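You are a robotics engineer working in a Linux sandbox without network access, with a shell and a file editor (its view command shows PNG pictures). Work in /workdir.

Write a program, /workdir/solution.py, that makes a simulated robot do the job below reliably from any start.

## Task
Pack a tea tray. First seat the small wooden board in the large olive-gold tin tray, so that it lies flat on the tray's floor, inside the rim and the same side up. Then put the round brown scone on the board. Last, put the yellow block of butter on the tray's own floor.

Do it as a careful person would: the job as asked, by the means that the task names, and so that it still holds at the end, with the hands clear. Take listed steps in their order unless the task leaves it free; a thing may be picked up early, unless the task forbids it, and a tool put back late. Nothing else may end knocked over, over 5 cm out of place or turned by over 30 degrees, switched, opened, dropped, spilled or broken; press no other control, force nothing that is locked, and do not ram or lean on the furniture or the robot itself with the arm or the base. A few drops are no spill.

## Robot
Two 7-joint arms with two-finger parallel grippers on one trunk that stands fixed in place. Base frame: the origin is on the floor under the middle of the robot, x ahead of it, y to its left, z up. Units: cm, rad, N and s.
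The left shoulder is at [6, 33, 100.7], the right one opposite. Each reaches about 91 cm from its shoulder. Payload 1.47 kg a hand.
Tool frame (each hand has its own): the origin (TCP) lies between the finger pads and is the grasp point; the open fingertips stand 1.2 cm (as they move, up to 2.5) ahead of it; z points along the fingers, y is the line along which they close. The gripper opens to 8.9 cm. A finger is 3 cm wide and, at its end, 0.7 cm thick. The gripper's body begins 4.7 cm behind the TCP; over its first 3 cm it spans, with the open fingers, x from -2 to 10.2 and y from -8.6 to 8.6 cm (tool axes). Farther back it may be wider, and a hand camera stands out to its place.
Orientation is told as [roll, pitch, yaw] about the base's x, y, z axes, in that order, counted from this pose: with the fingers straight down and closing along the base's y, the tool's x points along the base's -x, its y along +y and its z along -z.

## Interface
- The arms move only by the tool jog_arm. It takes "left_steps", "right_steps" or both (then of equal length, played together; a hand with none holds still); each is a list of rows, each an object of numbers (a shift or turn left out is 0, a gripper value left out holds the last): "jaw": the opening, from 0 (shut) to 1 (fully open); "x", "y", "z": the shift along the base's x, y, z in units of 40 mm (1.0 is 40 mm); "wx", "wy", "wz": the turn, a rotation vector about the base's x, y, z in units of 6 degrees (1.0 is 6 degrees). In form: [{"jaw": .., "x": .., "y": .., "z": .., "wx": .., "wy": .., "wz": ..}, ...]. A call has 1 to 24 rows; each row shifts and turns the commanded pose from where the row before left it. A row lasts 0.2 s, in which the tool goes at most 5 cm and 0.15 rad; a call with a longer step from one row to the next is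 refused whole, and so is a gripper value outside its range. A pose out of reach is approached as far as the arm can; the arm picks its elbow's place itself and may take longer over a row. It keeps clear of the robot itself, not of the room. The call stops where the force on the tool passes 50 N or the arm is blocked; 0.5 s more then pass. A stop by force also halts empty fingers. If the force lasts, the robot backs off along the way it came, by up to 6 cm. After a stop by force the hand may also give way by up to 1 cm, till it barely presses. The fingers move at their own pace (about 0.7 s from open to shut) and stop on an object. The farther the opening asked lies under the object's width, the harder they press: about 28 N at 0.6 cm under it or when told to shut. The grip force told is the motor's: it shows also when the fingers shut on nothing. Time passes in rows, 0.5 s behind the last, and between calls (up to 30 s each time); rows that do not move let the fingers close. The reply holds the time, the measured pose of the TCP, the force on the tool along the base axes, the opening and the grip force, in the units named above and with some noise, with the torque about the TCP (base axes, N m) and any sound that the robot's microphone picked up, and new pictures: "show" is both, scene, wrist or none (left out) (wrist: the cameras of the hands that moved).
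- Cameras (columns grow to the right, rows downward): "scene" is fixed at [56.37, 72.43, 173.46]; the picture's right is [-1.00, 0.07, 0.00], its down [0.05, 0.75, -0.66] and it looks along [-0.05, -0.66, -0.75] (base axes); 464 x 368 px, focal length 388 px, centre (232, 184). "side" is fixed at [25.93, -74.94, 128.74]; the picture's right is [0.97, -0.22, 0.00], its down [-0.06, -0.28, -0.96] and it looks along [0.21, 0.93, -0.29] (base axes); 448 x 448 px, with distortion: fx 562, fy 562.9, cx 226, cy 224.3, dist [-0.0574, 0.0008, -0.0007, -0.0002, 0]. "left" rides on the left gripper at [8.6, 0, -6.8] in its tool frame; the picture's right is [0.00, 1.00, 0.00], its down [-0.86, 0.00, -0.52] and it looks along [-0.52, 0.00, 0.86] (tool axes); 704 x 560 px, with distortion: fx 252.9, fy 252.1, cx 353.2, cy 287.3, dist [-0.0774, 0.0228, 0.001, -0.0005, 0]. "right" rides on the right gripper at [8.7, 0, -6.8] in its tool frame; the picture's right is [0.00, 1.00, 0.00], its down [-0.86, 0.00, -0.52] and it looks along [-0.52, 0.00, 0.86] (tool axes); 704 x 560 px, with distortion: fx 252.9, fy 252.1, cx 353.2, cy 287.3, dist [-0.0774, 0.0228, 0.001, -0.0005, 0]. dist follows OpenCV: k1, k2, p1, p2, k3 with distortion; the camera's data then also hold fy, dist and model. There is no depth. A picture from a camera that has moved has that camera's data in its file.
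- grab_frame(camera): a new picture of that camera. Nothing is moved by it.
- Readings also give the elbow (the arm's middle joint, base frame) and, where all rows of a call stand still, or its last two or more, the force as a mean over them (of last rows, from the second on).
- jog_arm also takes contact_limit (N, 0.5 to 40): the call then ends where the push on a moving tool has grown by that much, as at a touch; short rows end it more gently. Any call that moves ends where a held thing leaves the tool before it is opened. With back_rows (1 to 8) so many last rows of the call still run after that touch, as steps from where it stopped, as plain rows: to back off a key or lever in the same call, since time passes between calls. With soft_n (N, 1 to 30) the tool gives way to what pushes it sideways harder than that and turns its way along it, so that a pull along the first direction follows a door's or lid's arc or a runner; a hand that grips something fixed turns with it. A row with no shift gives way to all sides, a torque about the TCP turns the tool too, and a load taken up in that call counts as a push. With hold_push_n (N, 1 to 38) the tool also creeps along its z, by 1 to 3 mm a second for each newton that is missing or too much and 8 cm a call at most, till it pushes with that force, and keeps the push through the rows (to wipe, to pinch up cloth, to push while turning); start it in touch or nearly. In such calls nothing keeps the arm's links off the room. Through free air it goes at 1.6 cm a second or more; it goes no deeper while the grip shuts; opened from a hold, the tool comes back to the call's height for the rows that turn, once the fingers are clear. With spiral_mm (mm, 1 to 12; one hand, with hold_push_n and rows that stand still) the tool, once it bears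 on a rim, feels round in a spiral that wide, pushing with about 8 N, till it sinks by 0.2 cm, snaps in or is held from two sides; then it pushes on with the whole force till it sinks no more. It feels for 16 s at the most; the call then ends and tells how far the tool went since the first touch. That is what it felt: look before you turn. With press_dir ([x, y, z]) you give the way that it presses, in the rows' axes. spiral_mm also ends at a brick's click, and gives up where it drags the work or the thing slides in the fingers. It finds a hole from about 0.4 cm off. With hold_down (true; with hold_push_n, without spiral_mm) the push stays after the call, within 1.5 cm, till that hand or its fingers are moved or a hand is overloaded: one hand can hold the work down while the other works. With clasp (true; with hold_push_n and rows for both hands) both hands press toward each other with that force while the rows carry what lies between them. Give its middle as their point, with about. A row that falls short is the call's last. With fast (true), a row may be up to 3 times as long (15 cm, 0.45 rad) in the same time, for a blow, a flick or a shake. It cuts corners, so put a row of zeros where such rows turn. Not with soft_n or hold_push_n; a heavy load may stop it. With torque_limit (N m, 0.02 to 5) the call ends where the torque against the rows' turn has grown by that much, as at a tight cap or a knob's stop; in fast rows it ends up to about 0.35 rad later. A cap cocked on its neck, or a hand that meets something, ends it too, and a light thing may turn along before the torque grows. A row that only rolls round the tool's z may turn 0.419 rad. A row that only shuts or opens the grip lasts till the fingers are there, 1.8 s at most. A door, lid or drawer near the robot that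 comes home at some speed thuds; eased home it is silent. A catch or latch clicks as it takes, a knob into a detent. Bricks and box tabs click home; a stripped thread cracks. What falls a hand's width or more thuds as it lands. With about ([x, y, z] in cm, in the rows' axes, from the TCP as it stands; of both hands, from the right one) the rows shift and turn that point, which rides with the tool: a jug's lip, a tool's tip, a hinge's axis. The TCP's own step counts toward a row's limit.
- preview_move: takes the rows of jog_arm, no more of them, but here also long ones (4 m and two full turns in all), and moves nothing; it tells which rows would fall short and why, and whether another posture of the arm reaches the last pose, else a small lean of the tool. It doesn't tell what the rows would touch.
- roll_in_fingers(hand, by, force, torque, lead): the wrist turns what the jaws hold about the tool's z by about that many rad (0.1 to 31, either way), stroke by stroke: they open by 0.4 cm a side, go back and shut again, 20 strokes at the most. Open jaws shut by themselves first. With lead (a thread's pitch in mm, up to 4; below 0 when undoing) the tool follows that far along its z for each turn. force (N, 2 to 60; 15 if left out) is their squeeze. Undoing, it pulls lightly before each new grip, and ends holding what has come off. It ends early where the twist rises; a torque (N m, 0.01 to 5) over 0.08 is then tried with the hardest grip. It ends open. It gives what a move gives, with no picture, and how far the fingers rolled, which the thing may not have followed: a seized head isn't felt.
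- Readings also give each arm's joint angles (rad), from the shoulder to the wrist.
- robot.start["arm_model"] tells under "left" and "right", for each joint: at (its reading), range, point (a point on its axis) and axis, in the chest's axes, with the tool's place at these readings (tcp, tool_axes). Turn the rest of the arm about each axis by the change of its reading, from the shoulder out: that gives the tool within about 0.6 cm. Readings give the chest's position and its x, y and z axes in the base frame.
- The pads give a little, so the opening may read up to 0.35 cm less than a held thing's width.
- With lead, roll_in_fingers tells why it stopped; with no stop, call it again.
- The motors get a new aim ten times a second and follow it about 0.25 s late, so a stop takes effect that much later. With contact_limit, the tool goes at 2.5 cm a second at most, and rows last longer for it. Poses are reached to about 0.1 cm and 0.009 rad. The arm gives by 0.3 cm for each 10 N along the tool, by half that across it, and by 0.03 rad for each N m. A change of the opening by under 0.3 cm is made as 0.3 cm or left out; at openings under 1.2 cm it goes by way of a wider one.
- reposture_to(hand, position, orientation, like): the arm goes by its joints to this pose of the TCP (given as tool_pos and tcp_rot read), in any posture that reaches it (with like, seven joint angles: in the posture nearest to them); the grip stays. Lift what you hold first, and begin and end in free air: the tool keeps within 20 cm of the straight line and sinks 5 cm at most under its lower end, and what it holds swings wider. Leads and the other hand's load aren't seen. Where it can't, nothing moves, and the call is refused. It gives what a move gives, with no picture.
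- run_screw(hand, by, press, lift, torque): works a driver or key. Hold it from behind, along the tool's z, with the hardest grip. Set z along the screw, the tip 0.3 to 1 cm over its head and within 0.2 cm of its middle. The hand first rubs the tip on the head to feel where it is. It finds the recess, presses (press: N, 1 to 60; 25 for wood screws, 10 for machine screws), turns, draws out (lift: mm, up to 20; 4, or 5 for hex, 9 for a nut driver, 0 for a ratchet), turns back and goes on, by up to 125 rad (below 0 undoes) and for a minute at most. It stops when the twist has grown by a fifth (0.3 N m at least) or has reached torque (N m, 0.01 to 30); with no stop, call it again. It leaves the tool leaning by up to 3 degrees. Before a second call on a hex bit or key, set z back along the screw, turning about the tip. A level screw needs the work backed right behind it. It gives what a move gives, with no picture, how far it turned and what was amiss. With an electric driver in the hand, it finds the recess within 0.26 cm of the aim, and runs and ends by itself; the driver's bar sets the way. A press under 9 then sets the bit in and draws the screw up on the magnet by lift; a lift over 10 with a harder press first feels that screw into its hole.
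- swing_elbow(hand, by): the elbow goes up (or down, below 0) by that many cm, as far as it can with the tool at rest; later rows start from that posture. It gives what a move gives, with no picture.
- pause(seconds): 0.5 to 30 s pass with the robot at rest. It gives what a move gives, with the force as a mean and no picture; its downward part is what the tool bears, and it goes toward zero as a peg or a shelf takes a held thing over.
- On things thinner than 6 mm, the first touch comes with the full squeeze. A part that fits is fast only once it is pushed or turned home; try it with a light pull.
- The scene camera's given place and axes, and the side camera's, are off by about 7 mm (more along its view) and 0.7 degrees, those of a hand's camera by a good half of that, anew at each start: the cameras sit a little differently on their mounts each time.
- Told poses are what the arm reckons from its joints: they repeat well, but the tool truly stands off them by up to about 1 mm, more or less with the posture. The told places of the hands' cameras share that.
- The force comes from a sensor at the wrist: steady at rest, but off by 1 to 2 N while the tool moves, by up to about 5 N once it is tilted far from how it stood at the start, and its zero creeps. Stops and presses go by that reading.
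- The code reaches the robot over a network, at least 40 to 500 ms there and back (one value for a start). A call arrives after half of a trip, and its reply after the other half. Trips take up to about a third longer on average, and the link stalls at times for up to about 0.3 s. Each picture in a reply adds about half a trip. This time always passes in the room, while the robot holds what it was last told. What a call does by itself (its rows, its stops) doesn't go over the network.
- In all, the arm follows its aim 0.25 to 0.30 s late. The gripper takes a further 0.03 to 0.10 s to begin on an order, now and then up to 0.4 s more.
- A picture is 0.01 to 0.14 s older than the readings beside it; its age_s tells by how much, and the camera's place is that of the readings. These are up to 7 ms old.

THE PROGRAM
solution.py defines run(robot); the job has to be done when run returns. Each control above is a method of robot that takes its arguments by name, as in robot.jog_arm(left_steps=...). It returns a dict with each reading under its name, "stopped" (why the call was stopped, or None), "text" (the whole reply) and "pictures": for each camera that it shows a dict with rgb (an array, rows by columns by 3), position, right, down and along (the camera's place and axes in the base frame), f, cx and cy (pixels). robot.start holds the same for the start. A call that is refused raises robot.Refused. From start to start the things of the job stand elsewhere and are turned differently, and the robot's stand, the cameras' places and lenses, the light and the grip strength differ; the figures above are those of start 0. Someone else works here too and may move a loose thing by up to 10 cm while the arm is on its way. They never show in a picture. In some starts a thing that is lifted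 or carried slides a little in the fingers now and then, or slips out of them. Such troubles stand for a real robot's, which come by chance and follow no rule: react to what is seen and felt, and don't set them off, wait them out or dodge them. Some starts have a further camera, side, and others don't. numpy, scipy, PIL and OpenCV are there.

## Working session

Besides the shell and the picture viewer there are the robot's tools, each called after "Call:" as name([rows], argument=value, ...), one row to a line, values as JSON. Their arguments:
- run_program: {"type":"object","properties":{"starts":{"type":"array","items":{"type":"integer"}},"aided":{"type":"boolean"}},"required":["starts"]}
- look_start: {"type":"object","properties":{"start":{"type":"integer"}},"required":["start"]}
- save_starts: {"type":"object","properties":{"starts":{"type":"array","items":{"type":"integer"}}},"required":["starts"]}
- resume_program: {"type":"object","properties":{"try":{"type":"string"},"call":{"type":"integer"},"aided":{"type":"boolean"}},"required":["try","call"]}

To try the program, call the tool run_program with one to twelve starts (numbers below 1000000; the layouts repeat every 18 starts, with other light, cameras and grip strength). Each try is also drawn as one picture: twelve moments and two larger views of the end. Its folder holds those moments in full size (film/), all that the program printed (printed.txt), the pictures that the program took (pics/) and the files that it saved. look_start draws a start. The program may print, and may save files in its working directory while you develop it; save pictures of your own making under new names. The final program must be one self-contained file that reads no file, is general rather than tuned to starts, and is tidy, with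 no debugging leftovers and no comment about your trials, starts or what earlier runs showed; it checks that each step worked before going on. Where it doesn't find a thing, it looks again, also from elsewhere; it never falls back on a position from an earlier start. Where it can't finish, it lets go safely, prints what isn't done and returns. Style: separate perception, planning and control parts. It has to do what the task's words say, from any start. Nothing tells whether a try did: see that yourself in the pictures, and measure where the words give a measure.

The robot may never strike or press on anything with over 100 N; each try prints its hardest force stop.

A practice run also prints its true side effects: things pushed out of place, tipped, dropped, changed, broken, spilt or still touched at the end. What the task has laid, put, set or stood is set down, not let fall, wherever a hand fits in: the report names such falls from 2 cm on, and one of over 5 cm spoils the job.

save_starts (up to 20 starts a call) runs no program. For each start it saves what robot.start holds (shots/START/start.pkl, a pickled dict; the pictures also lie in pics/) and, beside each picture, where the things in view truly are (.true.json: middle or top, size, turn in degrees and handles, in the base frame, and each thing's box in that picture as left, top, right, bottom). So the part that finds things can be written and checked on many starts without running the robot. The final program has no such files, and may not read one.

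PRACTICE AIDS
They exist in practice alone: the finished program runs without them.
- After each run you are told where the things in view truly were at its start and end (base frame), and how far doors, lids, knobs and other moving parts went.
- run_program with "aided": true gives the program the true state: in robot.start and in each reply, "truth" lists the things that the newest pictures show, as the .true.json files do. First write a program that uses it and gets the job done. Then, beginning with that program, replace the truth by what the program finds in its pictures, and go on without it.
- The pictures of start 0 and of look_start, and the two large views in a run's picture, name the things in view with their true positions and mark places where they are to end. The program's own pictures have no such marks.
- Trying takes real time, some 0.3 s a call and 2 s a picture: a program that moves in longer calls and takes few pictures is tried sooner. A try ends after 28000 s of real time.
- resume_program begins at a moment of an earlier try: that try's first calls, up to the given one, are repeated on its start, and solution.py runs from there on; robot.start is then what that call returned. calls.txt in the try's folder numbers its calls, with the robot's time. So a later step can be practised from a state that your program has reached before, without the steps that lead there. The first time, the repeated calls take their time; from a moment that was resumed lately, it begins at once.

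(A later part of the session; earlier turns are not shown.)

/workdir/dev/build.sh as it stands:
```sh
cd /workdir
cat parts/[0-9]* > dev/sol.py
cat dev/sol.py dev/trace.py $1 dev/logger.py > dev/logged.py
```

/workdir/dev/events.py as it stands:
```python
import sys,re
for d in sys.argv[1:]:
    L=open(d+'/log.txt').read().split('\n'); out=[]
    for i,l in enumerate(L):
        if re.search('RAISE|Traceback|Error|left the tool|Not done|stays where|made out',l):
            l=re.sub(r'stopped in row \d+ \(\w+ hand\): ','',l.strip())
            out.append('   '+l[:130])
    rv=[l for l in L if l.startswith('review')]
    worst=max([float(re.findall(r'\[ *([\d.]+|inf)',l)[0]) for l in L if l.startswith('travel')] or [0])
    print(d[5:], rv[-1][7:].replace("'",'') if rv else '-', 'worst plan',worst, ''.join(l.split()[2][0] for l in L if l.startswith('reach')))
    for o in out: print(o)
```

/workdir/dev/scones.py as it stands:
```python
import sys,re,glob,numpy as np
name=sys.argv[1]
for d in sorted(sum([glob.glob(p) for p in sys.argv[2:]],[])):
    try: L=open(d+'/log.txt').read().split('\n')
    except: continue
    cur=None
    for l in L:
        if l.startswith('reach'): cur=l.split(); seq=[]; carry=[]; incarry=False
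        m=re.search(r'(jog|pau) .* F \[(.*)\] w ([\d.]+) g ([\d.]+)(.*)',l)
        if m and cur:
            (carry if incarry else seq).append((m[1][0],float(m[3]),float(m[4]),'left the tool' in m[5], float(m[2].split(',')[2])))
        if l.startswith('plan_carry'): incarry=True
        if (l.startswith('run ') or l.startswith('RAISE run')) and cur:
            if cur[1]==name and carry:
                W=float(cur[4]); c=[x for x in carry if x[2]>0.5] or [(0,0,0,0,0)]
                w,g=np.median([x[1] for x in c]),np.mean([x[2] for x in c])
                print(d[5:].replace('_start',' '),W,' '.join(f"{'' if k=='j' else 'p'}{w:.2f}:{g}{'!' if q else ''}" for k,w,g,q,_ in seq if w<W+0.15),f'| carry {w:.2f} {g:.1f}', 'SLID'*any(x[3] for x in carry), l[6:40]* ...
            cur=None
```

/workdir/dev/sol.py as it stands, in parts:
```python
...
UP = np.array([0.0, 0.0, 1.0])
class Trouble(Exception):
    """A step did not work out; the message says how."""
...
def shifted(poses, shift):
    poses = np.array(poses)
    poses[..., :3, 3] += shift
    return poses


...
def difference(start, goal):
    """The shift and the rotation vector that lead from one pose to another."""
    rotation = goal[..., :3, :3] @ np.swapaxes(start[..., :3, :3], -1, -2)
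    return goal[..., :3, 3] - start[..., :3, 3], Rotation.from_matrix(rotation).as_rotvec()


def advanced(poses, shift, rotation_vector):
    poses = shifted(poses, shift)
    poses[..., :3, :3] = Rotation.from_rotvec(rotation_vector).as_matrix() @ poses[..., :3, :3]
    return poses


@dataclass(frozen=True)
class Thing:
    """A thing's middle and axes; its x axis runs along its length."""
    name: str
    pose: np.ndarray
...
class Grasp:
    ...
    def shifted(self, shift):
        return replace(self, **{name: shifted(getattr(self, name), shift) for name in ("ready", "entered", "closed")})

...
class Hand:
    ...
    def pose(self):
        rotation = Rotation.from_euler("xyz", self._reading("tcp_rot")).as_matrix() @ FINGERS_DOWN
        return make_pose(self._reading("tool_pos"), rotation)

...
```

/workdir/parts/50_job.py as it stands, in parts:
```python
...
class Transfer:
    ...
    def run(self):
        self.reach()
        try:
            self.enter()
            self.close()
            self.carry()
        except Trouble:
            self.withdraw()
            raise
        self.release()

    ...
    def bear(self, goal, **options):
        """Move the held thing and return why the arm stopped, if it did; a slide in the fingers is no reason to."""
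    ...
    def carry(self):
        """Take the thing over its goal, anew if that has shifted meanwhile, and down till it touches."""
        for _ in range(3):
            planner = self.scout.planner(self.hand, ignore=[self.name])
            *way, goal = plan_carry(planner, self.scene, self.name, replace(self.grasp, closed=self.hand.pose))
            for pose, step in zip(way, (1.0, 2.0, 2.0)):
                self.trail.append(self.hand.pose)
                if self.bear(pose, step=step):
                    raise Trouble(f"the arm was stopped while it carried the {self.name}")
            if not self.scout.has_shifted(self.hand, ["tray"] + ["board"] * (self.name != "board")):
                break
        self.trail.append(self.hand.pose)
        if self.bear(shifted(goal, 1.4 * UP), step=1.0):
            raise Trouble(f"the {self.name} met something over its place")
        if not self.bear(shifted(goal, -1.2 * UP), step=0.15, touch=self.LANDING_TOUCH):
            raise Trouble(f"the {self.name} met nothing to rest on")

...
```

```bash
cd /workdir; python3 dev/events.py runs/028_* | grep -v "left the tool"; for r in 132 145 133; do echo == $r; grep -E "^locate board|^locate tray|seen_else|touch|^reach" runs/028_start$r/log.txt | cut -c1-110 | grep -v "seen_elsewhere.*None" | awk '/^reach/{p=1} p' | head -32 | sed 's/stopped in row//' | grep -vE "locate tray.*91.9" ; done | head -70
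```

```text
028_start132 (board, 3.5, 0.98) (scone, 1.8, 0.87) (butter, 2.7, 0.99) worst plan 11.7 llrrlll
   RAISE run forced
   RAISE run forced
   RAISE run the butter has been moved
   RAISE run forced
028_start133 (board, 3.0, 1.0) (scone, 2.4, 0.82) (butter, 3.3, 1.0) worst plan 5.7 llrrlll
   RAISE run forced
   RAISE run forced
   RAISE run forced
   RAISE run the butter has been moved
028_start145 (board, 3.4, 0.99) (scone, 2.1, 0.91) (butter, 5.4, 1.0) worst plan 8.8 llrrlll
   RAISE run forced
   RAISE run forced
   RAISE run the butter has slipped out of the fingers
   RAISE run forced
== 132
reach board left 3.4 0.8 [ 0.01 -0.96 -0.28] [1.   0.01 0.  ]
   27 jog l t 53.1 [47.5, 0.27, 96.79] F [0.1, -1.3, 1.2] w 0.8 g 27.7  8 (left hand): touch
locate board board [58.4 27.5 95.9] yaw -5 score 0.89
reach board left 3.4 0.8 [-0.08 -0.96 -0.28] [ 1.   -0.08 -0.  ]
   51 jog l t 95.3 [47.6, 0.31, 96.06] F [0.0, -1.1, 1.1] w 0.8 g 28.2  12 (left hand): touch
locate board board [54.7 -3.6 91.8] yaw 14 score 1.00
reach scone right 0.3 6.8 [ 0.34  0.   -0.94] [-0.94  0.   -0.34]
   85 jog r t 149.1 [54.34, -3.65, 95.54] F [0.5, -0.2, -1.0] w 6.0 g 2.7  9 (right hand): touch
   89 jog r t 156.9 [48.39, -29.85, 95.83] F [0.3, -0.3, -1.1] w 6.0 g 2.8  9 (right hand): touc
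reach scone right 6.2 6.8 [ 0.32 -0.13 -0.94] [-0.87  0.36 -0.34]
   119 jog r t 202.6 [54.4, -3.63, 95.14] F [0.5, -0.3, -0.4] w 5.95 g 2.9  12 (right hand): tou
locate board board [54.2 -3.2 91.8] yaw 14 score 0.99
reach butter left 7.4 8.0 [ 0.5   0.01 -0.87] [0.87 0.02 0.5 ]
reach butter left 8.1 8.0 [ 0.77  0.02 -0.64] [0.64 0.02 0.77]
   170 jog l t 285.9 [59.34, 10.07, 95.3] F [0.2, -1.4, 1.6] w 7.76 g 2.1  4 (left hand): touch
   174 jog l t 293.1 [79.03, 21.51, 94.35] F [-0.8, -1.1, -0.6] w 7.76 g 1.7  11 (left hand): to
reach butter left 8.1 8.0 [ 0.77  0.02 -0.64] [0.64 0.01 0.77]
   200 jog l t 332.7 [59.34, 9.99, 93.99] F [0.0, -1.1, 0.9] w 7.76 g 2.1  14 (left hand): touch
locate board board [54.5 -3.7 91.8] yaw 14 score 0.98
== 145
reach board left 3.4 0.8 [ 0.   -0.96 -0.28] [1. 0. 0.]
   26 jog l t 54.0 [49.53, -4.75, 96.65] F [0.4, 0.1, 0.0] w 0.79 g 23.8  9 (left hand): touch
locate board board [58.2 28.2 95.9] yaw -4 score 0.97
reach board left 3.4 0.8 [-0.06 -0.96 -0.28] [ 1.   -0.06 -0.  ]
   50 jog l t 100.8 [49.5, -4.69, 96.38] F [1.0, 0.2, -0.1] w 0.79 g 24.1  11 (left hand): touch
locate board board [55.9 -9.6 91.8] yaw 5 score 1.00
reach scone right 0.3 6.8 [ 0.32  0.13 -0.94] [-0.87 -0.36 -0.34]
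   85 jog r t 157.1 [55.75, -9.78, 95.46] F [1.2, 0.1, -0.5] w 5.97 g 2.3  9 (right hand): touch
reach scone right 1.3 6.8 [ 0.24 -0.24 -0.94] [-0.66  0.66 -0.34]
   121 jog r t 213.8 [55.66, -9.51, 95.28] F [0.6, -0.2, 0.1] w 5.97 g 2.6  11 (right hand): tou
locate board board [55.9 -8.8 91.8] yaw 5 score 1.00
reach butter left 0.7 5.0 [ 0.61  0.19 -0.77] [0.73 0.22 0.64]
reach butter left 7.7 5.0 [ 0.61  0.2  -0.77] [0.73 0.24 0.64]
   180 jog l t 304.0 [60.0, 4.55, 94.87] F [0.1, -0.9, 1.0] w 4.85 g 1.8  10 (left hand): touch
reach butter left 8.1 5.0 [ 0.73  0.24 -0.64] [0.61 0.2  0.77]
   212 jog l t 354.7 [59.89, 4.61, 94.43] F [0.1, -0.5, 0.8] w 4.85 g 2.4  13 (left hand): touch
locate board board [55.9 -9.3 91.8] yaw 5 score 0.99
== 133
reach board left 3.4 0.8 [ 0.   -0.96 -0.28] [1. 0. 0.]
   26 jog l t 61.4 [46.36, 4.03, 96.09] F [0.2, 0.4, 0.3] w 0.8 g 7.4  12 (left hand): touch
locate board board [58.1 29.  95.9] yaw 1 score 0.95
reach board left 3.4 0.8 [ 0.01 -0.96 -0.28] [1.   0.01 0.  ]
   50 jog l t 111.1 [46.39, 4.09, 96.09] F [-0.3, 0.6, 0.2] w 0.8 g 10.5  12 (left hand): touch
locate board board [52.6 -1.1 91.8] yaw 3 score 0.98
reach scone right 0.3 6.8 [ 0.32  0.13 -0.94] [-0.87 -0.36 -0.34]
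   87 jog r t 178.2 [52.53, -1.37, 95.15] F [-0.2, -0.2, 0.0] w 5.96 g 3.2  11 (right hand): tou
reach scone right 1.8 6.8 [ 0.45 -0.45 -0.77] [ 0.54 -0.54  0.64]
   120 jog r t 238.2 [52.19, -0.93, 95.21] F [-0.2, 0.1, -0.8] w 5.96 g 3.3  12 (right hand): to
locate board board [52.7 -1.3 91.8] yaw 2 score 0.99
reach butter left 0.2 5.0 [ 0.34 -0.01 -0.94] [ 0.94 -0.02  0.34]
   152 jog l t 294.1 [47.26, 9.71, 94.56] F [-0.1, 0.1, -0.1] w 4.84 g 3.4  13 (left hand): touc
reach butter left 1.1 8.0 [-0.02 -0.77 -0.64] [-0.01 -0.64  0.77]
reach butter left 1.1 8.0 [-0.03 -0.77 -0.64] [-0.03 -0.64  0.77]
   194 jog l t 370.5 [57.65, 11.08, 94.12] F [0.4, 0.9, -0.9] w 7.8 g 2.3  13 (left hand): touch
locate board board [52.5 -1.1 91.8] yaw 2 score 1.00
```

```bash
cd /workdir; grep -E "locate butter|recheck butter|recheck None|^reach butter|RAISE" runs/028_start133/log.txt | cut -c1-110; grep -E "locate butter|recheck butter|recheck None|^reach butter|RAISE" runs/024_start133/log.txt | cut -c1-110; python3 dev/scones.py butter 'runs/028_*'; python3 dev/scones.py scone 'runs/028_*'
```

```text
locate butter butter [65.2 41.4 92.4] yaw -1 score 0.85
RAISE run forced
RAISE run forced
locate butter butter [65.6 41.3 92.4] yaw -1 score 0.94
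reach butter left 0.2 5.0 [ 0.34 -0.01 -0.94] [ 0.94 -0.02  0.34]
recheck butter [65.6 41.5 92.4] yaw -1 score 0.94 [-0.06  0.15  0.  ]
recheck butter [65.5 41.5 92.4] yaw -1 score 0.95 [-0.14 -0.01  0.  ]
recheck butter [65.4 41.5 92.4] yaw -2 score 0.90 [-0.29  0.04  0.  ]
RAISE run forced
locate butter butter [65.7 41.5 92.4] yaw -1 score 0.91
reach butter left 1.1 8.0 [-0.02 -0.77 -0.64] [-0.01 -0.64  0.77]
recheck None None
RAISE run the butter has been moved
locate butter butter [68.1 36.6 92.4] yaw -2 score 0.74
reach butter left 1.1 8.0 [-0.03 -0.77 -0.64] [-0.03 -0.64  0.77]
recheck butter [68.2 36.5 92.4] yaw -3 score 0.96 [ 0.15 -0.06  0.  ]
recheck butter [68.2 36.6 92.4] yaw -2 score 0.94 [-0.02 -0.04  0.  ]
recheck butter [68.2 36.5 92.4] yaw -3 score 0.74 [-0.04 -0.09  0.  ]
locate butter butter [57.9 10.5 92.8] yaw -6 score 1.00
locate butter butter [65.2 41.3 92.4] yaw -1 score 0.84
locate butter butter [66.2 41.4 92.4] yaw -1 score 0.50
reach butter left 0.4 5.0 [ 0.5  -0.01 -0.87] [ 0.87 -0.02  0.5 ]
recheck butter [65.6 41.5 92.4] yaw -1 score 0.92 [-0.6   0.04  0.  ]
recheck butter [65.6 41.5 92.4] yaw -1 score 0.91 [-0.58  0.05  0.  ]
recheck butter [65.5 41.5 92.4] yaw -1 score 0.92 [-0.63  0.02  0.  ]
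locate butter butter [60.8 10.2 92.9] yaw -6 score 0.81
028 132 8.0 8.08:0.1 7.76:2.1 p7.76:2.1 p7.76:1.7 | carry 7.76 2.2 SLID run forced
028 132 8.0 8.03:0.0 7.76:2.4! 7.76:2.3 p7.76:2.0 p7.76:2.1 | carry 7.76 2.0  
028 133 5.0 5.12:0.4 4.84:3.4 p4.84:3.5 p4.84:3.4 | carry 4.84 3.3  run forced
028 133 8.0 8.08:0.5 7.80:2.5 p7.80:2.9 p7.80:2.6 | carry 7.80 2.3  
028 145 5.0 5.05:0.0 4.85:2.0 p4.85:2.0 p4.85:2.6 | carry 0.00 0.0 SLID run the butter has slipped out of 
028 145 5.0 5.05:0.1 4.85:3.0 p4.85:2.0 p4.85:2.1 | carry 4.85 2.2  run forced
028 145 5.0 5.05:0.1 4.85:2.2 p4.85:2.4 p4.85:2.3 | carry 4.85 2.1  
028 132 6.8 6.88:0.0 6.53:0.8 6.27:2.1 6.00:3.2 p6.00:2.6 p6.00:3.2 | carry 6.00 2.4  run forced
028 132 6.8 6.88:0.1 6.59:0.9! 6.59:0.6 6.27:1.3 6.00:3.2 p6.00:3.4 p6.00:3.3 | carry 5.95 2.5  
028 133 6.8 6.87:0.1 6.52:1.0 6.31:4.3! 6.24:2.3 6.01:8.4! 6.08:11.3! 6.20:3.1! p6.03:6.4 p6.01:4.7 | carry 5.96 2.4  run forced
028 133 6.8 6.87:0.0 6.57:1.5 6.12:3.6 5.96:4.6 p5.96:4.1 p5.96:3.9 | carry 5.96 3.5  
028 145 6.8 6.86:0.0 6.53:0.9 6.27:1.8 6.01:2.2 p6.01:2.8 p6.01:2.2 | carry 5.97 2.1  run forced
028 145 6.8 6.86:0.0 6.57:2.0 6.24:2.6 6.01:3.0 p6.01:3.8 p6.01:3.0 | carry 5.97 2.5 SLID 
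```

```bash
cd /workdir; python3 - <<'E'
def sub(path, old, new):
    s=open(path).read()
    assert s.count(old)==1,(path,old,s.count(old))
    open(path,'w').write(s.replace(old,new))
J='parts/50_job.py'
sub(J,'''            self.carry()
        except''','''            self.land(self.carry())
        except''')
sub(J,'''        """Take the thing over its goal, anew if that has shifted meanwhile, and down till it touches."""
''','''        """Take the thing over its goal, anew if that has shifted meanwhile; return the pose that sets it down."""
''')
sub(J,'''        self.trail.append(self.hand.pose)
        if self.bear(shifted(goal, 1.4 * UP), step=1.0):
            raise Trouble(f"the {self.name} met something over its place")
        if not self.bear(shifted(goal, -1.2 * UP), step=0.15, touch=self.LANDING_TOUCH):
            raise Trouble(f"the {self.name} met nothing to rest on")
''','''        return goal

    def land(self, goal):
        """Lower the thing till it touches; a touch well short of the goal may be noise, so feel again then."""
        self.trail.append(self.hand.pose)
        if self.bear(shifted(goal, 1.4 * UP), step=1.0):
            raise Trouble(f"the {self.name} met something over its place")
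        for _ in range(3):
            if not self.bear(shifted(goal, -1.2 * UP), step=0.15, touch=self.LANDING_TOUCH):
                raise Trouble(f"the {self.name} met nothing to rest on")
            if self.hand.pose[2, 3] < goal[2, 3] + 0.6:
                return
''')
E
sh dev/build.sh; awk 'length>120{print FILENAME": "FNR": "length}' dev/sol.py; cp dev/logged.py solution.py; python3 -c "import solution"
```

```text
(no output)
```

Call:
run_program(starts=[149,150,151,152,153,154,155,156,157,158,159,160])

```text
start 149: the program ran to its end; ended at 261 s after 139 calls; force stops 0; side effects: none; picture: runs/029_start149/film.png
truly, at the start (base frame, cm): narrow pine board middle [63.0, 24.0, 95.9], turned -90.0 degrees; tin tray top [61.0, -7.0, 91.4], turned 0.0 degrees; scone middle [53.0, -32.9, 94.0], turned 99.0 degrees; block of butter middle [87.2, 15.5, 92.3], turned 2.0 degrees; tin tray middle [61.0, -7.0, 91.9], turned 0.0 degrees; bag of wraps middle [66.2, -37.9, 101.1]
truly, at the end (base frame, cm): narrow pine board middle [61.0, -14.5, 91.8], turned -88.0 degrees; tin tray top [61.0, -7.0, 91.4], turned 0.0 degrees; scone middle [61.5, -14.8, 94.6], turned 113.0 degrees; block of butter middle [63.5, -0.7, 92.7], turned -30.0 degrees; bag of wraps middle [66.2, -37.9, 101.1]; bag of herbs middle [67.0, -50.6, 100.6]; ramekin middle [63.0, 24.0, 93.3], turned -90.0 degrees; red egg box middle [66.5, -42.0, 95.4], turned -86.0 degrees; green glass board middle [64.0, -51.5, 91.3], turned -90.0 degrees; red apple middle [66.9, -64.1, 95.8], turned 54.0 degrees; red apple middle [64.4, -70.6, 95.7], turned 125.0 degrees; bunch of bananas middle [69.7, -71.0, 102.6], turned -74.0 degrees; clear fruit bowl middle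 [69.0, -68.5, 97.9], turned -90.0 degrees; orange middle [73.3, -66.2, 95.9]; dinner plate middle [69.0, -68.5, 92.8], turned -90.0 degrees
truly, parts that move: pan unit drawer slides from 0 (shut) to 370 (open) mm: 0 at the start, 0 to 0 on the way, 0 at the end

start 150: the program ran to its end; ended at 224 s after 98 calls; force stops 0; side effects: none; picture: runs/029_start150/film.png
truly, at the start (base frame, cm): narrow pine board middle [58.0, 29.0, 95.9], turned -90.0 degrees; tin tray top [54.2, 1.0, 91.4], turned 97.0 degrees; scone middle [48.7, -29.9, 94.0], turned -19.0 degrees; block of butter middle [71.4, 25.1, 92.3], turned -89.0 degrees; tin tray middle [54.2, 1.0, 91.9], turned 97.0 degrees; ramekin middle [58.0, 29.0, 93.3], turned -90.0 degrees; bag of wraps middle [61.2, -32.9, 101.1]; soya carton middle [79.0, -4.5, 101.4], turned -82.0 degrees
truly, at the end (base frame, cm): narrow pine board middle [55.2, -2.9, 91.8], turned -77.0 degrees; tin tray top [54.2, 1.0, 91.4], turned 97.0 degrees; scone middle [54.9, -2.5, 94.6], turned -18.0 degrees; block of butter middle [47.5, 8.2, 92.7], turned -174.0 degrees; bag of herbs middle [62.0, -45.6, 100.6]; bag of wraps middle [61.2, -32.9, 101.1]; red egg box middle [61.5, -37.0, 95.4], turned -86.0 degrees; green glass board middle [59.0, -46.5, 91.3], turned -90.0 degrees; ramekin middle [58.0, 29.0, 93.3], turned -90.0 degrees; red apple middle [61.9, -59.1, 95.8], turned 54.0 degrees; bunch of bananas middle [64.7, -66.0, 102.6], turned -74.0 degrees; red apple middle [59.4, -65.6, 95.7], turned 125.0 degrees; clear fruit bowl middle [64.0, -63.5, 97.9], turned -90.0 degrees; orange middle [68.3, -61.2, 95.9]; dinner plate middle [64.0, -63.5, 92.8], turned -90.0 degrees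; red apple middle [65.9, -68.1, 95.7], turned -88.0 degrees
truly, parts that move: pan unit drawer slides from 0 (shut) to 370 (open) mm: 0 at the start, 0 to 0 on the way, 0 at the end; corner unit drawer slides from 0 (shut) to 370 (open) mm: 0 at the start, 0 to 0 on the way, 0 at the end

start 151: the program ran to its end; ended at 271 s after 130 calls; force stops 0; side effects: none; picture: runs/029_start151/film.png
truly, at the start (base frame, cm): narrow pine board middle [58.0, 29.0, 95.9], turned -90.0 degrees; tin tray top [54.4, 2.9, 91.4], turned -96.0 degrees; scone middle [48.0, -42.0, 94.0], turned -3.0 degrees; block of butter middle [65.4, 41.3, 92.3], turned 179.0 degrees; ramekin middle [58.0, 29.0, 93.3], turned -90.0 degrees; tin tray middle [54.4, 2.9, 91.9], turned -96.0 degrees
truly, at the end (base frame, cm): narrow pine board middle [52.5, -0.3, 91.8], turned -92.0 degrees; tin tray top [54.4, 2.9, 91.4], turned -96.0 degrees; scone middle [52.9, -0.5, 94.6], turned 39.0 degrees; block of butter middle [61.7, 10.4, 92.7], turned 174.0 degrees; bag of herbs middle [62.0, -45.6, 100.6]; bag of wraps middle [61.3, -32.9, 101.1]; red egg box middle [61.5, -37.0, 95.4], turned -86.0 degrees; ramekin middle [58.0, 29.0, 93.3], turned -90.0 degrees; green glass board middle [59.0, -46.5, 91.3], turned -90.0 degrees; red apple middle [61.9, -59.0, 95.8], turned 55.0 degrees; bunch of bananas middle [64.7, -66.0, 102.6], turned -74.0 degrees; red apple middle [59.4, -65.6, 95.8], turned 125.0 degrees; clear fruit bowl middle [64.0, -63.5, 97.9], turned -90.0 degrees; orange middle [68.3, -61.2, 95.9]; dinner plate middle [64.0, -63.5, 92.8], turned -90.0 degrees; red apple middle [65.9, -68.1, 95.7], turned -88.0 degrees
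truly, parts that move: corner unit drawer slides from 0 (shut) to 370 (open) mm: 0 at the start, 0 to 0 on the way, 0 at the end; pan unit drawer slides from 0 (shut) to 370 (open) mm: 0 at the start, 0 to 0 on the way, 0 at the end

start 152: the program ran to its end; ended at 201 s after 99 calls; force stops 0; side effects: none; picture: runs/029_start152/film.png
truly, at the start (base frame, cm): narrow pine board middle [63.0, 39.0, 95.9], turned -90.0 degrees; tin tray top [61.0, 8.0, 91.4], turned 0.0 degrees; scone middle [53.1, -19.3, 94.0], turned -81.0 degrees; block of butter middle [72.4, 32.3, 92.3], turned 66.0 degrees; bag of wraps middle [66.3, -22.9, 101.1]; tin tray middle [61.0, 8.0, 91.9], turned 0.0 degrees; red egg box middle [66.5, -27.0, 95.4], turned -86.0 degrees
truly, at the end (base frame, cm): narrow pine board middle [61.0, 1.0, 91.8], turned -84.0 degrees; tin tray top [61.0, 8.0, 91.4], turned 0.0 degrees; scone middle [61.5, 0.6, 94.6], turned -49.0 degrees; block of butter middle [63.8, 16.7, 92.7], turned 60.0 degrees; bag of wraps middle [66.3, -22.9, 101.1]; bag of herbs middle [67.0, -35.6, 100.6]; red egg box middle [66.5, -27.0, 95.4], turned -86.0 degrees; ramekin middle [63.0, 39.0, 93.3], turned -90.0 degrees; green glass board middle [64.0, -36.5, 91.3], turned -90.0 degrees; red apple middle [66.9, -49.0, 95.8], turned 54.0 degrees; red apple middle [64.4, -55.6, 95.7], turned 125.0 degrees; bunch of bananas middle [69.7, -56.0, 102.6], turned -74.0 degrees; clear fruit bowl middle [69.0, -53.5, 97.9], turned -90.0 degrees; orange middle [73.3, -51.2, 95.9]; dinner plate middle [69.0, -53.5, 92.8], turned -90.0 degrees; red apple middle [70.9, -58.1, 95.7], turned -88.0 degrees
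truly, parts that move: pan unit drawer slides from 0 (shut) to 370 (open) mm: 0 at the start, 0 to 0 on the way, 0 at the end; corner unit drawer slides from 0 (shut) to 370 (open) mm: 0 at the start, 0 to 0 on the way, 0 at the end

start 153: the program ran to its end; ended at 217 s after 111 calls; force stops 0; side effects: none; picture: runs/029_start153/film.png
truly, at the start (base frame, cm): narrow pine board middle [68.0, 29.0, 95.9], turned -90.0 degrees; tin tray top [66.0, -2.0, 91.4], turned 0.0 degrees; scone middle [58.6, -40.4, 94.0], turned -22.0 degrees; block of butter middle [79.5, 28.0, 92.3], turned 129.0 degrees; tin tray middle [66.0, -2.0, 91.9], turned 0.0 degrees
truly, at the end (base frame, cm): narrow pine board middle [65.8, -8.9, 91.8], turned -84.0 degrees; tin tray top [66.0, -2.0, 91.4], turned 0.0 degrees; scone middle [65.9, -8.9, 94.6], turned 8.0 degrees; block of butter middle [64.8, 5.9, 92.7], turned 90.0 degrees; ramekin middle [68.0, 29.0, 93.3], turned -90.0 degrees; bag of herbs middle [72.0, -45.6, 100.6]; bag of wraps middle [71.2, -32.9, 101.1]; red egg box middle [71.5, -37.0, 95.4], turned -86.0 degrees; green glass board middle [69.0, -46.5, 91.3], turned -90.0 degrees; red apple middle [71.9, -59.1, 95.8], turned 55.0 degrees; red apple middle [69.4, -65.6, 95.7], turned 125.0 degrees; bunch of bananas middle [74.7, -66.0, 102.6], turned -74.0 degrees; clear fruit bowl middle [74.0, -63.5, 97.9], turned -90.0 degrees; dinner plate middle [74.0, -63.5, 92.8], turned -90.0 degrees; orange middle [78.3, -61.3, 95.9]
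truly, parts that move: pan unit drawer slides from 0 (shut) to 370 (open) mm: 0 at the start, 0 to 0 on the way, 0 at the end; corner unit drawer slides from 0 (shut) to 370 (open) mm: 0 at the start, 0 to 0 on the way, 0 at the end

start 154: the program ran to its end; ended at 231 s after 120 calls; force stops 0; side effects: none; picture: runs/029_start154/film.png
truly, at the start (base frame, cm): narrow pine board middle [58.0, 29.0, 95.9], turned -90.0 degrees; tin tray top [56.0, -2.0, 91.4], turned 0.0 degrees; scone middle [48.5, -34.4, 94.0], turned 64.0 degrees; block of butter middle [81.6, 18.6, 92.3], turned 138.0 degrees; tin tray middle [56.0, -2.0, 91.9], turned 0.0 degrees; bag of wraps middle [61.3, -32.9, 101.1]; red egg box middle [61.5, -37.0, 95.4], turned -86.0 degrees
truly, at the end (base frame, cm): narrow pine board middle [59.7, -4.7, 91.8], turned -82.0 degrees; tin tray top [56.0, -2.0, 91.4], turned 0.0 degrees; scone middle [60.8, -4.2, 94.6], turned 99.0 degrees; block of butter middle [59.9, 7.3, 92.7], turned 179.0 degrees; bag of herbs middle [62.0, -45.6, 100.6]; bag of wraps middle [61.3, -32.9, 101.1]; red egg box middle [61.5, -37.0, 95.4], turned -86.0 degrees; green glass board middle [59.0, -46.5, 91.3], turned -90.0 degrees; ramekin middle [58.0, 29.0, 93.3], turned -90.0 degrees; red apple middle [61.9, -59.0, 95.8], turned 55.0 degrees; clear fruit bowl middle [64.0, -63.5, 97.9], turned -90.0 degrees; dinner plate middle [64.0, -63.5, 92.8], turned -90.0 degrees
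truly, parts that move: pan unit drawer slides from 0 (shut) to 370 (open) mm: 0 at the start, 0 to 0 on the way, 0 at the end; corner unit drawer slides from 0 (shut) to 370 (open) mm: 0 at the start, 0 to 0 on the way, 0 at the end

start 155: the program ran to its end; ended at 179 s after 97 calls; force stops 0; side effects: none; picture: runs/029_start155/film.png
truly, at the start (base frame, cm): narrow pine board middle [63.0, 29.0, 95.9], turned -90.0 degrees; tin tray top [59.8, 3.5, 91.4], turned -4.0 degrees; scone middle [52.9, -37.2, 94.0], turned -6.0 degrees; block of butter middle [72.8, 29.3, 92.3], turned -94.0 degrees; tin tray middle [59.8, 3.5, 91.9], turned -4.0 degrees; bag of wraps middle [66.3, -32.9, 101.1]; red egg box middle [66.5, -37.0, 95.4], turned -86.0 degrees
truly, at the end (base frame, cm): narrow pine board middle [57.6, -3.2, 91.8], turned -88.0 degrees; tin tray top [59.8, 3.5, 91.4], turned -4.0 degrees; scone middle [58.2, -3.5, 94.6], turned 23.0 degrees; block of butter middle [64.4, 11.8, 92.7], turned -124.0 degrees; bag of herbs middle [67.0, -45.6, 100.6]; bag of wraps middle [66.3, -32.9, 101.1]; red egg box middle [66.5, -37.0, 95.4], turned -86.0 degrees; green glass board middle [64.0, -46.5, 91.3], turned -90.0 degrees; ramekin middle [63.0, 29.0, 93.3], turned -90.0 degrees; red apple middle [66.9, -59.0, 95.8], turned 54.0 degrees; red apple middle [64.4, -65.6, 95.7], turned 125.0 degrees; bunch of bananas middle [69.7, -66.0, 102.6], turned -74.0 degrees; clear fruit bowl middle [69.0, -63.5, 97.9], turned -90.0 degrees; dinner plate middle [69.0, -63.5, 92.8], turned -90.0 degrees; orange middle [73.3, -61.2, 95.9]
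truly, parts that move: pan unit drawer slides from 0 (shut) to 370 (open) mm: 0 at the start, 0 to 0 on the way, 0 at the end; corner unit drawer slides from 0 (shut) to 370 (open) mm: 0 at the start, 0 to 0 on the way, 0 at the end

start 156: the program ran to its end; ended at 39 s after 17 calls; force stops 0; side effects: none; picture: runs/029_start156/film.png
truly, at the start (base frame, cm): narrow pine board middle [17.0, 65.1, 95.9], turned -45.0 degrees; tin tray top [37.5, 41.7, 91.4], turned 45.0 degrees; scone middle [55.1, 12.9, 94.0], turned 37.0 degrees; block of butter middle [20.7, 79.7, 92.3], turned 25.0 degrees; ramekin middle [17.0, 65.1, 93.3], turned -45.0 degrees; ramekin middle [34.6, 85.6, 134.1], turned -45.0 degrees; biscuit tub lid middle [34.6, 89.8, 99.9], turned -45.0 degrees; bag of wraps middle [63.0, 23.6, 101.1]; shortcake biscuit middle [32.5, 91.9, 94.4], turned -47.0 degrees; biscuit tub middle [34.6, 89.8, 95.2], turned -45.0 degrees; shortcake biscuit middle [32.5, 91.9, 93.2], turned -46.0 degrees; shortcake biscuit middle [36.8, 87.7, 94.4], turned -43.0 degrees; shortcake biscuit middle [32.5, 91.9, 92.0], turned -45.0 degrees; shortcake biscuit middle [36.8, 87.7, 93.2], turned -44.0 degrees; shortcake biscuit middle [36.8, 87.7, 92.0], turned -45.0 degrees; red egg box middle [66.1, 20.9, 95.4], turned -41.0 degrees
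truly, at the end (base frame, cm): narrow pine board middle [17.0, 65.1, 95.9], turned -45.0 degrees; tin tray top [37.5, 41.7, 91.4], turned 45.0 degrees; scone middle [55.1, 12.9, 94.0], turned 37.0 degrees; block of butter middle [20.7, 79.7, 92.3], turned 25.0 degrees

start 157: the program ran to its end; ended at 216 s after 100 calls; force stops 0; side effects: none; picture: runs/029_start157/film.png
truly, at the start (base frame, cm): narrow pine board middle [58.0, 29.0, 95.9], turned -90.0 degrees; tin tray top [56.0, -2.0, 91.4], turned 0.0 degrees; scone middle [48.3, -33.2, 94.0], turned -104.0 degrees; block of butter middle [69.8, 34.8, 92.3], turned -124.0 degrees; ramekin middle [58.0, 29.0, 93.3], turned -90.0 degrees; tin tray middle [56.0, -2.0, 91.9], turned 0.0 degrees
truly, at the end (base frame, cm): narrow pine board middle [55.7, -8.9, 91.8], turned -83.0 degrees; tin tray top [56.0, -2.0, 91.4], turned 0.0 degrees; scone middle [56.0, -8.4, 94.6], turned -75.0 degrees; block of butter middle [60.1, 5.6, 92.7], turned -150.0 degrees; bag of herbs middle [62.0, -45.6, 100.6]; bag of wraps middle [61.2, -32.9, 101.1]; red egg box middle [61.5, -37.0, 95.4], turned -86.0 degrees; green glass board middle [59.0, -46.5, 91.3], turned -90.0 degrees; ramekin middle [58.0, 29.0, 93.3], turned -90.0 degrees; red apple middle [61.9, -59.1, 95.8], turned 55.0 degrees; bunch of bananas middle [64.7, -66.0, 102.6], turned -74.0 degrees; red apple middle [59.4, -65.6, 95.8], turned 125.0 degrees; clear fruit bowl middle [64.0, -63.5, 97.9], turned -90.0 degrees; orange middle [68.3, -61.2, 95.9]; dinner plate middle [64.0, -63.5, 92.8], turned -90.0 degrees
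truly, parts that move: pan unit drawer slides from 0 (shut) to 370 (open) mm: 0 at the start, 0 to 0 on the way, 0 at the end; corner unit drawer slides from 0 (shut) to 370 (open) mm: 0 at the start, 0 to 0 on the way, 0 at the end

start 158: the program ran to its end; ended at 268 s after 152 calls; force stops 0; side effects: none; picture: runs/029_start158/film.png
truly, at the start (base frame, cm): narrow pine board middle [63.0, 34.0, 95.9], turned -90.0 degrees; tin tray top [61.0, 3.0, 91.4], turned 0.0 degrees; scone middle [53.4, -29.4, 94.0], turned 55.0 degrees; block of butter middle [87.7, 27.9, 92.3], turned -175.0 degrees; tin tray middle [61.0, 3.0, 91.9], turned 0.0 degrees; bag of wraps middle [66.2, -27.9, 101.1]; red egg box middle [66.5, -32.0, 95.4], turned -86.0 degrees
truly, at the end (base frame, cm): narrow pine board middle [60.3, -4.7, 91.8], turned -85.0 degrees; tin tray top [61.0, 3.0, 91.4], turned 0.0 degrees; scone middle [60.8, -5.2, 94.6], turned 86.0 degrees; block of butter middle [65.0, 9.4, 92.7], turned 180.0 degrees; bag of wraps middle [66.2, -27.9, 101.1]; bag of herbs middle [67.0, -40.6, 100.6]; red egg box middle [66.5, -32.0, 95.4], turned -86.0 degrees; ramekin middle [63.0, 34.0, 93.3], turned -90.0 degrees; green glass board middle [64.0, -41.5, 91.3], turned -90.0 degrees; red apple middle [66.9, -54.1, 95.8], turned 54.0 degrees; red apple middle [64.4, -60.6, 95.7], turned 125.0 degrees; bunch of bananas middle [69.7, -61.1, 102.6], turned -74.0 degrees; clear fruit bowl middle [69.0, -58.5, 97.9], turned -90.0 degrees; orange middle [73.2, -56.3, 95.9]; dinner plate middle [69.0, -58.5, 92.8], turned -90.0 degrees; tin tray middle [61.0, 3.0, 91.9], turned 0.0 degrees
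truly, parts that move: pan unit drawer slides from 0 (shut) to 370 (open) mm: 0 at the start, 0 to 0 on the way, 0 at the end; corner unit drawer slides from 0 (shut) to 370 (open) mm: 0 at the start, 0 to 0 on the way, 0 at the end

start 159: the program ran to its end; ended at 237 s after 101 calls; force stops 0; side effects: none; picture: runs/029_start159/film.png
truly, at the start (base frame, cm): narrow pine board middle [68.0, 34.0, 95.9], turned -90.0 degrees; tin tray top [66.0, 3.0, 91.4], turned 0.0 degrees; scone middle [57.7, -37.6, 94.0], turned 92.0 degrees; block of butter middle [81.6, 46.1, 92.3], turned -50.0 degrees
truly, at the end (base frame, cm): narrow pine board middle [65.8, -4.1, 91.8], turned -84.0 degrees; tin tray top [66.0, 3.0, 91.4], turned 0.0 degrees; scone middle [65.8, -4.0, 94.6], turned 108.0 degrees; block of butter middle [66.1, 10.3, 92.7], turned -90.0 degrees; bag of wraps middle [71.3, -27.9, 101.1]; bag of herbs middle [72.0, -40.6, 100.6]; ramekin middle [68.0, 34.0, 93.3], turned -90.0 degrees; red egg box middle [71.5, -32.0, 95.4], turned -86.0 degrees; green glass board middle [69.0, -41.5, 91.3], turned -90.0 degrees; red apple middle [71.9, -54.0, 95.8], turned 55.0 degrees; red apple middle [69.4, -60.6, 95.8], turned 125.0 degrees; clear fruit bowl middle [74.0, -58.5, 97.9], turned -90.0 degrees; bunch of bananas middle [74.7, -61.0, 102.6], turned -74.0 degrees
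truly, parts that move: pan unit drawer slides from 0 (shut) to 370 (open) mm: 0 at the start, 0 to 0 on the way, 0 at the end; corner unit drawer slides from 0 (shut) to 370 (open) mm: 0 at the start, 0 to 0 on the way, 0 at the end

start 160: the program ran to its end; ended at 233 s after 120 calls; force stops 0; side effects: none; picture: runs/029_start160/film.png
truly, at the start (base frame, cm): narrow pine board middle [58.0, 19.0, 95.9], turned -90.0 degrees; tin tray top [56.0, -12.0, 91.4], turned 0.0 degrees; scone middle [48.0, -38.7, 94.0], turned -175.0 degrees; block of butter middle [74.2, 23.3, 92.3], turned -75.0 degrees; tin tray middle [56.0, -12.0, 91.9], turned 0.0 degrees; ramekin middle [58.0, 19.0, 93.3], turned -90.0 degrees; bag of wraps middle [61.2, -42.9, 101.1]
truly, at the end (base frame, cm): narrow pine board middle [55.6, -19.4, 91.8], turned -83.0 degrees; tin tray top [56.0, -12.0, 91.4], turned 0.0 degrees; scone middle [56.1, -19.8, 94.6], turned -157.0 degrees; block of butter middle [54.4, -4.0, 92.7], turned -91.0 degrees; ramekin middle [58.0, 19.0, 93.3], turned -90.0 degrees; bag of herbs middle [62.0, -55.6, 100.6]; bag of wraps middle [61.2, -42.9, 101.1]; ramekin middle [85.0, 21.0, 134.1], turned -90.0 degrees; red egg box middle [61.5, -47.0, 95.4], turned -86.0 degrees; green glass board middle [59.0, -56.5, 91.3], turned -90.0 degrees; red apple middle [61.9, -69.1, 95.8], turned 54.0 degrees; red apple middle [59.4, -75.6, 95.7], turned 125.0 degrees; clear fruit bowl middle [64.0, -73.5, 97.9], turned -90.0 degrees; biscuit tub lid middle [88.0, 24.0, 99.9], turned -90.0 degrees; dinner plate middle [64.0, -73.5, 92.8], turned -90.0 degrees; shortcake biscuit middle [88.0, 27.0, 94.4], turned -92.0 degrees
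truly, parts that move: pan unit drawer slides from 0 (shut) to 370 (open) mm: 0 at the start, 0 to 0 on the way, 0 at the end
```

```bash
cd /workdir; cut -c1-190 runs/029_start156/log.txt; python3 dev/events.py runs/029_* | grep -v "left the tool"; head -40 runs/026_start138/log.txt | cut -c1-150
```

```text
locate tray tray [37.4 41.2 91.9] yaw 135 score 0.88
locate tray tray [37.4 41.9 91.9] yaw 135 score 0.60
locate tray tray [36.2 42.  91.9] yaw 135 score 0.69
locate tray tray [36.4 42.2 91.9] yaw 134 score 0.56
locate tray tray [36.2 42.  91.9] yaw 135 score 0.69
   1 rep r t 4.5 [27.91, 6.29, 125.47] F [-0.1, -0.3, -0.2] w 8.88 g 0.0 
   2 rep r t 7.4 [37.16, 15.65, 121.33] F [0.2, 0.0, 0.2] w 8.88 g 0.0 
travel right [0.2 0.8 0.8 0.8] 0
   3 grab_frame right
locate tray tray [37.2 41.9 91.9] yaw 135 score 1.00
   4 rep r t 10.9 [40.47, -1.52, 122.25] F [0.1, -0.3, 0.3] w 8.88 g 0.1 
   5 rep r t 12.2 [38.7, -13.97, 120.25] F [0.5, -0.3, 0.2] w 8.88 g 0.1 
travel right [1.2 1.2 1.3 1.3] 2
   6 rep l t 16.7 [-34.4, 38.14, 144.72] F [-0.1, 0.8, 2.0] w 8.88 g 0.0 
   7 reposture_to REFUSED it found no way there; nothing moved
RAISE travel reposture_to was refused: it found no way there; nothing moved
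   7 rep l t 21.4 [-6.73, 48.12, 145.84] F [0.8, -0.3, 0.6] w 8.88 g 0.1 
   8 rep l t 23.3 [5.79, 28.81, 140.57] F [1.6, -1.8, -0.4] w 8.88 g 0.0 
   9 rep l t 28.6 [-9.52, 15.2, 125.7] F [0.9, -1.5, -0.9] w 8.88 g 0.0 
   10 reposture_to REFUSED it found no way there; nothing moved
RAISE travel reposture_to was refused: it found no way there; nothing moved
   10 rep l t 32.0 [-13.3, 23.14, 102.44] F [1.3, -1.7, -0.9] w 8.88 g 0.0 
   11 reposture_to REFUSED it found no way there; nothing moved
RAISE travel reposture_to was refused: it found no way there; nothing moved
The worktop could not be made out: reposture_to was refused: it found no way there; nothing moved.
   11 rep l t 35.5 [-14.57, 13.22, 96.59] F [1.2, -1.2, -0.2] w 8.88 g 0.1 
   12 reposture_to REFUSED it found no way there; nothing moved
RAISE travel reposture_to was refused: it found no way there; nothing moved
   12 reposture_to REFUSED it found no way there; nothing moved
RAISE travel reposture_to was refused: it found no way there; nothing moved
   12 reposture_to REFUSED it found no way there; nothing moved
RAISE travel reposture_to was refused: it found no way there; nothing moved
The left hand stays where it is: reposture_to was refused: it found no way there; nothing moved.
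Not done: seating the board in the tray; putting the scone on the board; putting the butter on the tray's floor.
cpu 14.910043685
029_start149 (board, 3.7, 1.0) (scone, 2.0, 0.92) (butter, 4.4, 0.97) worst plan 13.0 lrll
   RAISE run the butter has slipped out of the fingers
029_start150 (board, 3.6, 1.0) (scone, 2.1, 0.9) (butter, 2.9, 0.93) worst plan 9.4 lrl
029_start151 (board, 4.6, 0.97) (scone, 1.9, 0.83) (butter, 2.8, 0.97) worst plan 5.1 lrll
   RAISE run the butter has slipped out of the fingers
029_start152 (board, 3.5, 0.99) (scone, 1.8, 1.0) (butter, 3.1, 0.99) worst plan 4.5 lrl
029_start153 (board, 3.8, 0.99) (scone, 2.2, 0.81) (butter, 4.6, 0.97) worst plan 4.4 lrll
   RAISE run the butter has been moved
029_start154 (board, 0.6, 0.98) (scone, 2.3, 0.88) (butter, 3.8, 0.97) worst plan 12.1 lrl
029_start155 (board, 2.9, 0.99) (scone, 1.8, 0.75) (butter, 3.3, 1.0) worst plan 8.8 lrl
029_start156 - worst plan 1.2 
   RAISE travel reposture_to was refused: it found no way there; nothing moved
   RAISE travel reposture_to was refused: it found no way there; nothing moved
   RAISE travel reposture_to was refused: it found no way there; nothing moved
   The worktop could not be made out: reposture_to was refused: it found no way there; nothing moved.
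   RAISE travel reposture_to was refused: it found no way there; nothing moved
   RAISE travel reposture_to was refused: it found no way there; nothing moved
   RAISE travel reposture_to was refused: it found no way there; nothing moved
   The left hand stays where it is: reposture_to was refused: it found no way there; nothing moved.
   Not done: seating the board in the tray; putting the scone on the board; putting the butter on the tray's floor.
029_start157 (board, 3.5, 0.99) (scone, 2.2, 0.99) (butter, 4.7, 0.85) worst plan 4.5 lrl
029_start158 (board, 3.0, 0.98) (scone, 1.7, 0.93) (butter, 5.4, 1.0) worst plan 16.9 lrll
   RAISE run the butter has slipped out of the fingers
029_start159 (board, 3.5, 1.0) (scone, 2.4, 0.93) (butter, 4.8, 0.97) worst plan 4.5 lrl
029_start160 (board, 3.2, 0.96) (scone, 1.9, 0.47) (butter, 4.5, 0.99) worst plan 11.8 lrll
   RAISE run the butter has been moved
locate tray tray [37.5 42.9 91.9] yaw 136 score 0.90
locate tray tray [37.4 40.7 91.9] yaw 135 score 0.41
locate tray tray [37.9 42.5 91.9] yaw 136 score 0.76
locate tray tray [43.4 37.4 91.9] yaw 136 score 0.58
locate tray tray [37.5 42.9 91.9] yaw 136 score 0.91
   1 rep r t 4.6 [17.72, 4.17, 149.83] F [1.1, 1.1, 0.1] w 8.87 g 0.1 
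   2 reposture_to REFUSED it found no way there; nothing moved
RAISE travel reposture_to was refused: it found no way there; nothing moved
   2 rep r t 8.7 [29.78, 11.75, 137.67] F [1.4, 1.2, -0.2] w 8.87 g 0.0 
   3 rep r t 10.6 [38.39, 16.53, 121.42] F [0.6, 0.5, -0.4] w 8.87 g 0.1 
travel right [0.3 0.5 0.7 0.8] 0
   4 grab_frame right
locate tray tray [37.8 41.5 91.9] yaw 135 score 1.00
   5 rep r t 13.6 [41.37, -1.0, 121.59] F [0.7, 0.8, 0.2] w 8.87 g 0.1 
   6 rep r t 14.9 [39.03, -13.85, 120.3] F [2.1, 2.6, -0.6] w 8.87 g 0.2 
travel right [1.3 1.3 1.3 1.4] 2
   7 rep l t 18.5 [-21.26, 48.11, 121.34] F [0.4, 0.6, 0.6] w 8.87 g 0.0 
   8 reposture_to REFUSED it found no way there; nothing moved
RAISE travel reposture_to was refused: it found no way there; nothing moved
   8 rep l t 21.4 [-0.95, 53.5, 125.08] F [0.5, 0.2, 0.2] w 8.87 g 0.0 
   9 rep l t 22.8 [15.42, 45.01, 124.16] F [0.1, 0.6, 0.3] w 8.87 g 0.0 
travel left [0.9 1.  1.1 1.1] 1
   10 grab_frame left
locate tray tray [37.1 41.3 91.9] yaw 135 score 0.99
locate board board [16.6 64.3 95.9] yaw 45 score 0.96
locate scone scone [55.  13.1 94. ] yaw 0 score 0.99
locate butter butter [20.3 78.8 92.4] yaw 25 score 0.78
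find_edges (46, 38.5) (2, 10.1) (-44, -50.4)
   11 rep l t 27.6 [16.57, 52.49, 120.01] F [0.2, 0.4, 0.0] w 8.87 g 0.0 
   12 rep l t 28.9 [15.16, 59.16, 114.36] F [0.2, 0.3, 0.1] w 8.87 g 0.1 
travel left [0.2 0.2 0.2 0.2] 0
   13 grab_frame left
locate board board [16.8 64.4 95.9] yaw 45 score 0.82
plan_grasps board left [12.1 12.2 12.9 12.9]
   14 rep l t 33.2 [4.58, 57.19, 107.52] F [0.2, 0.1, -0.2] w 8.87 g 0.1 
   15 rep l t 36.0 [10.47, 69.14, 113.48] F [0.3, -0.1, 0.4] w 8.87 g 0.0 
travel left [2.8 2.9 3.2 3.3] 0
   16 grab_frame left
locate board board [16.3 65.5 95.9] yaw 45 score 0.84
plan_grasps board left [11.  11.3 11.7 11.9]
```

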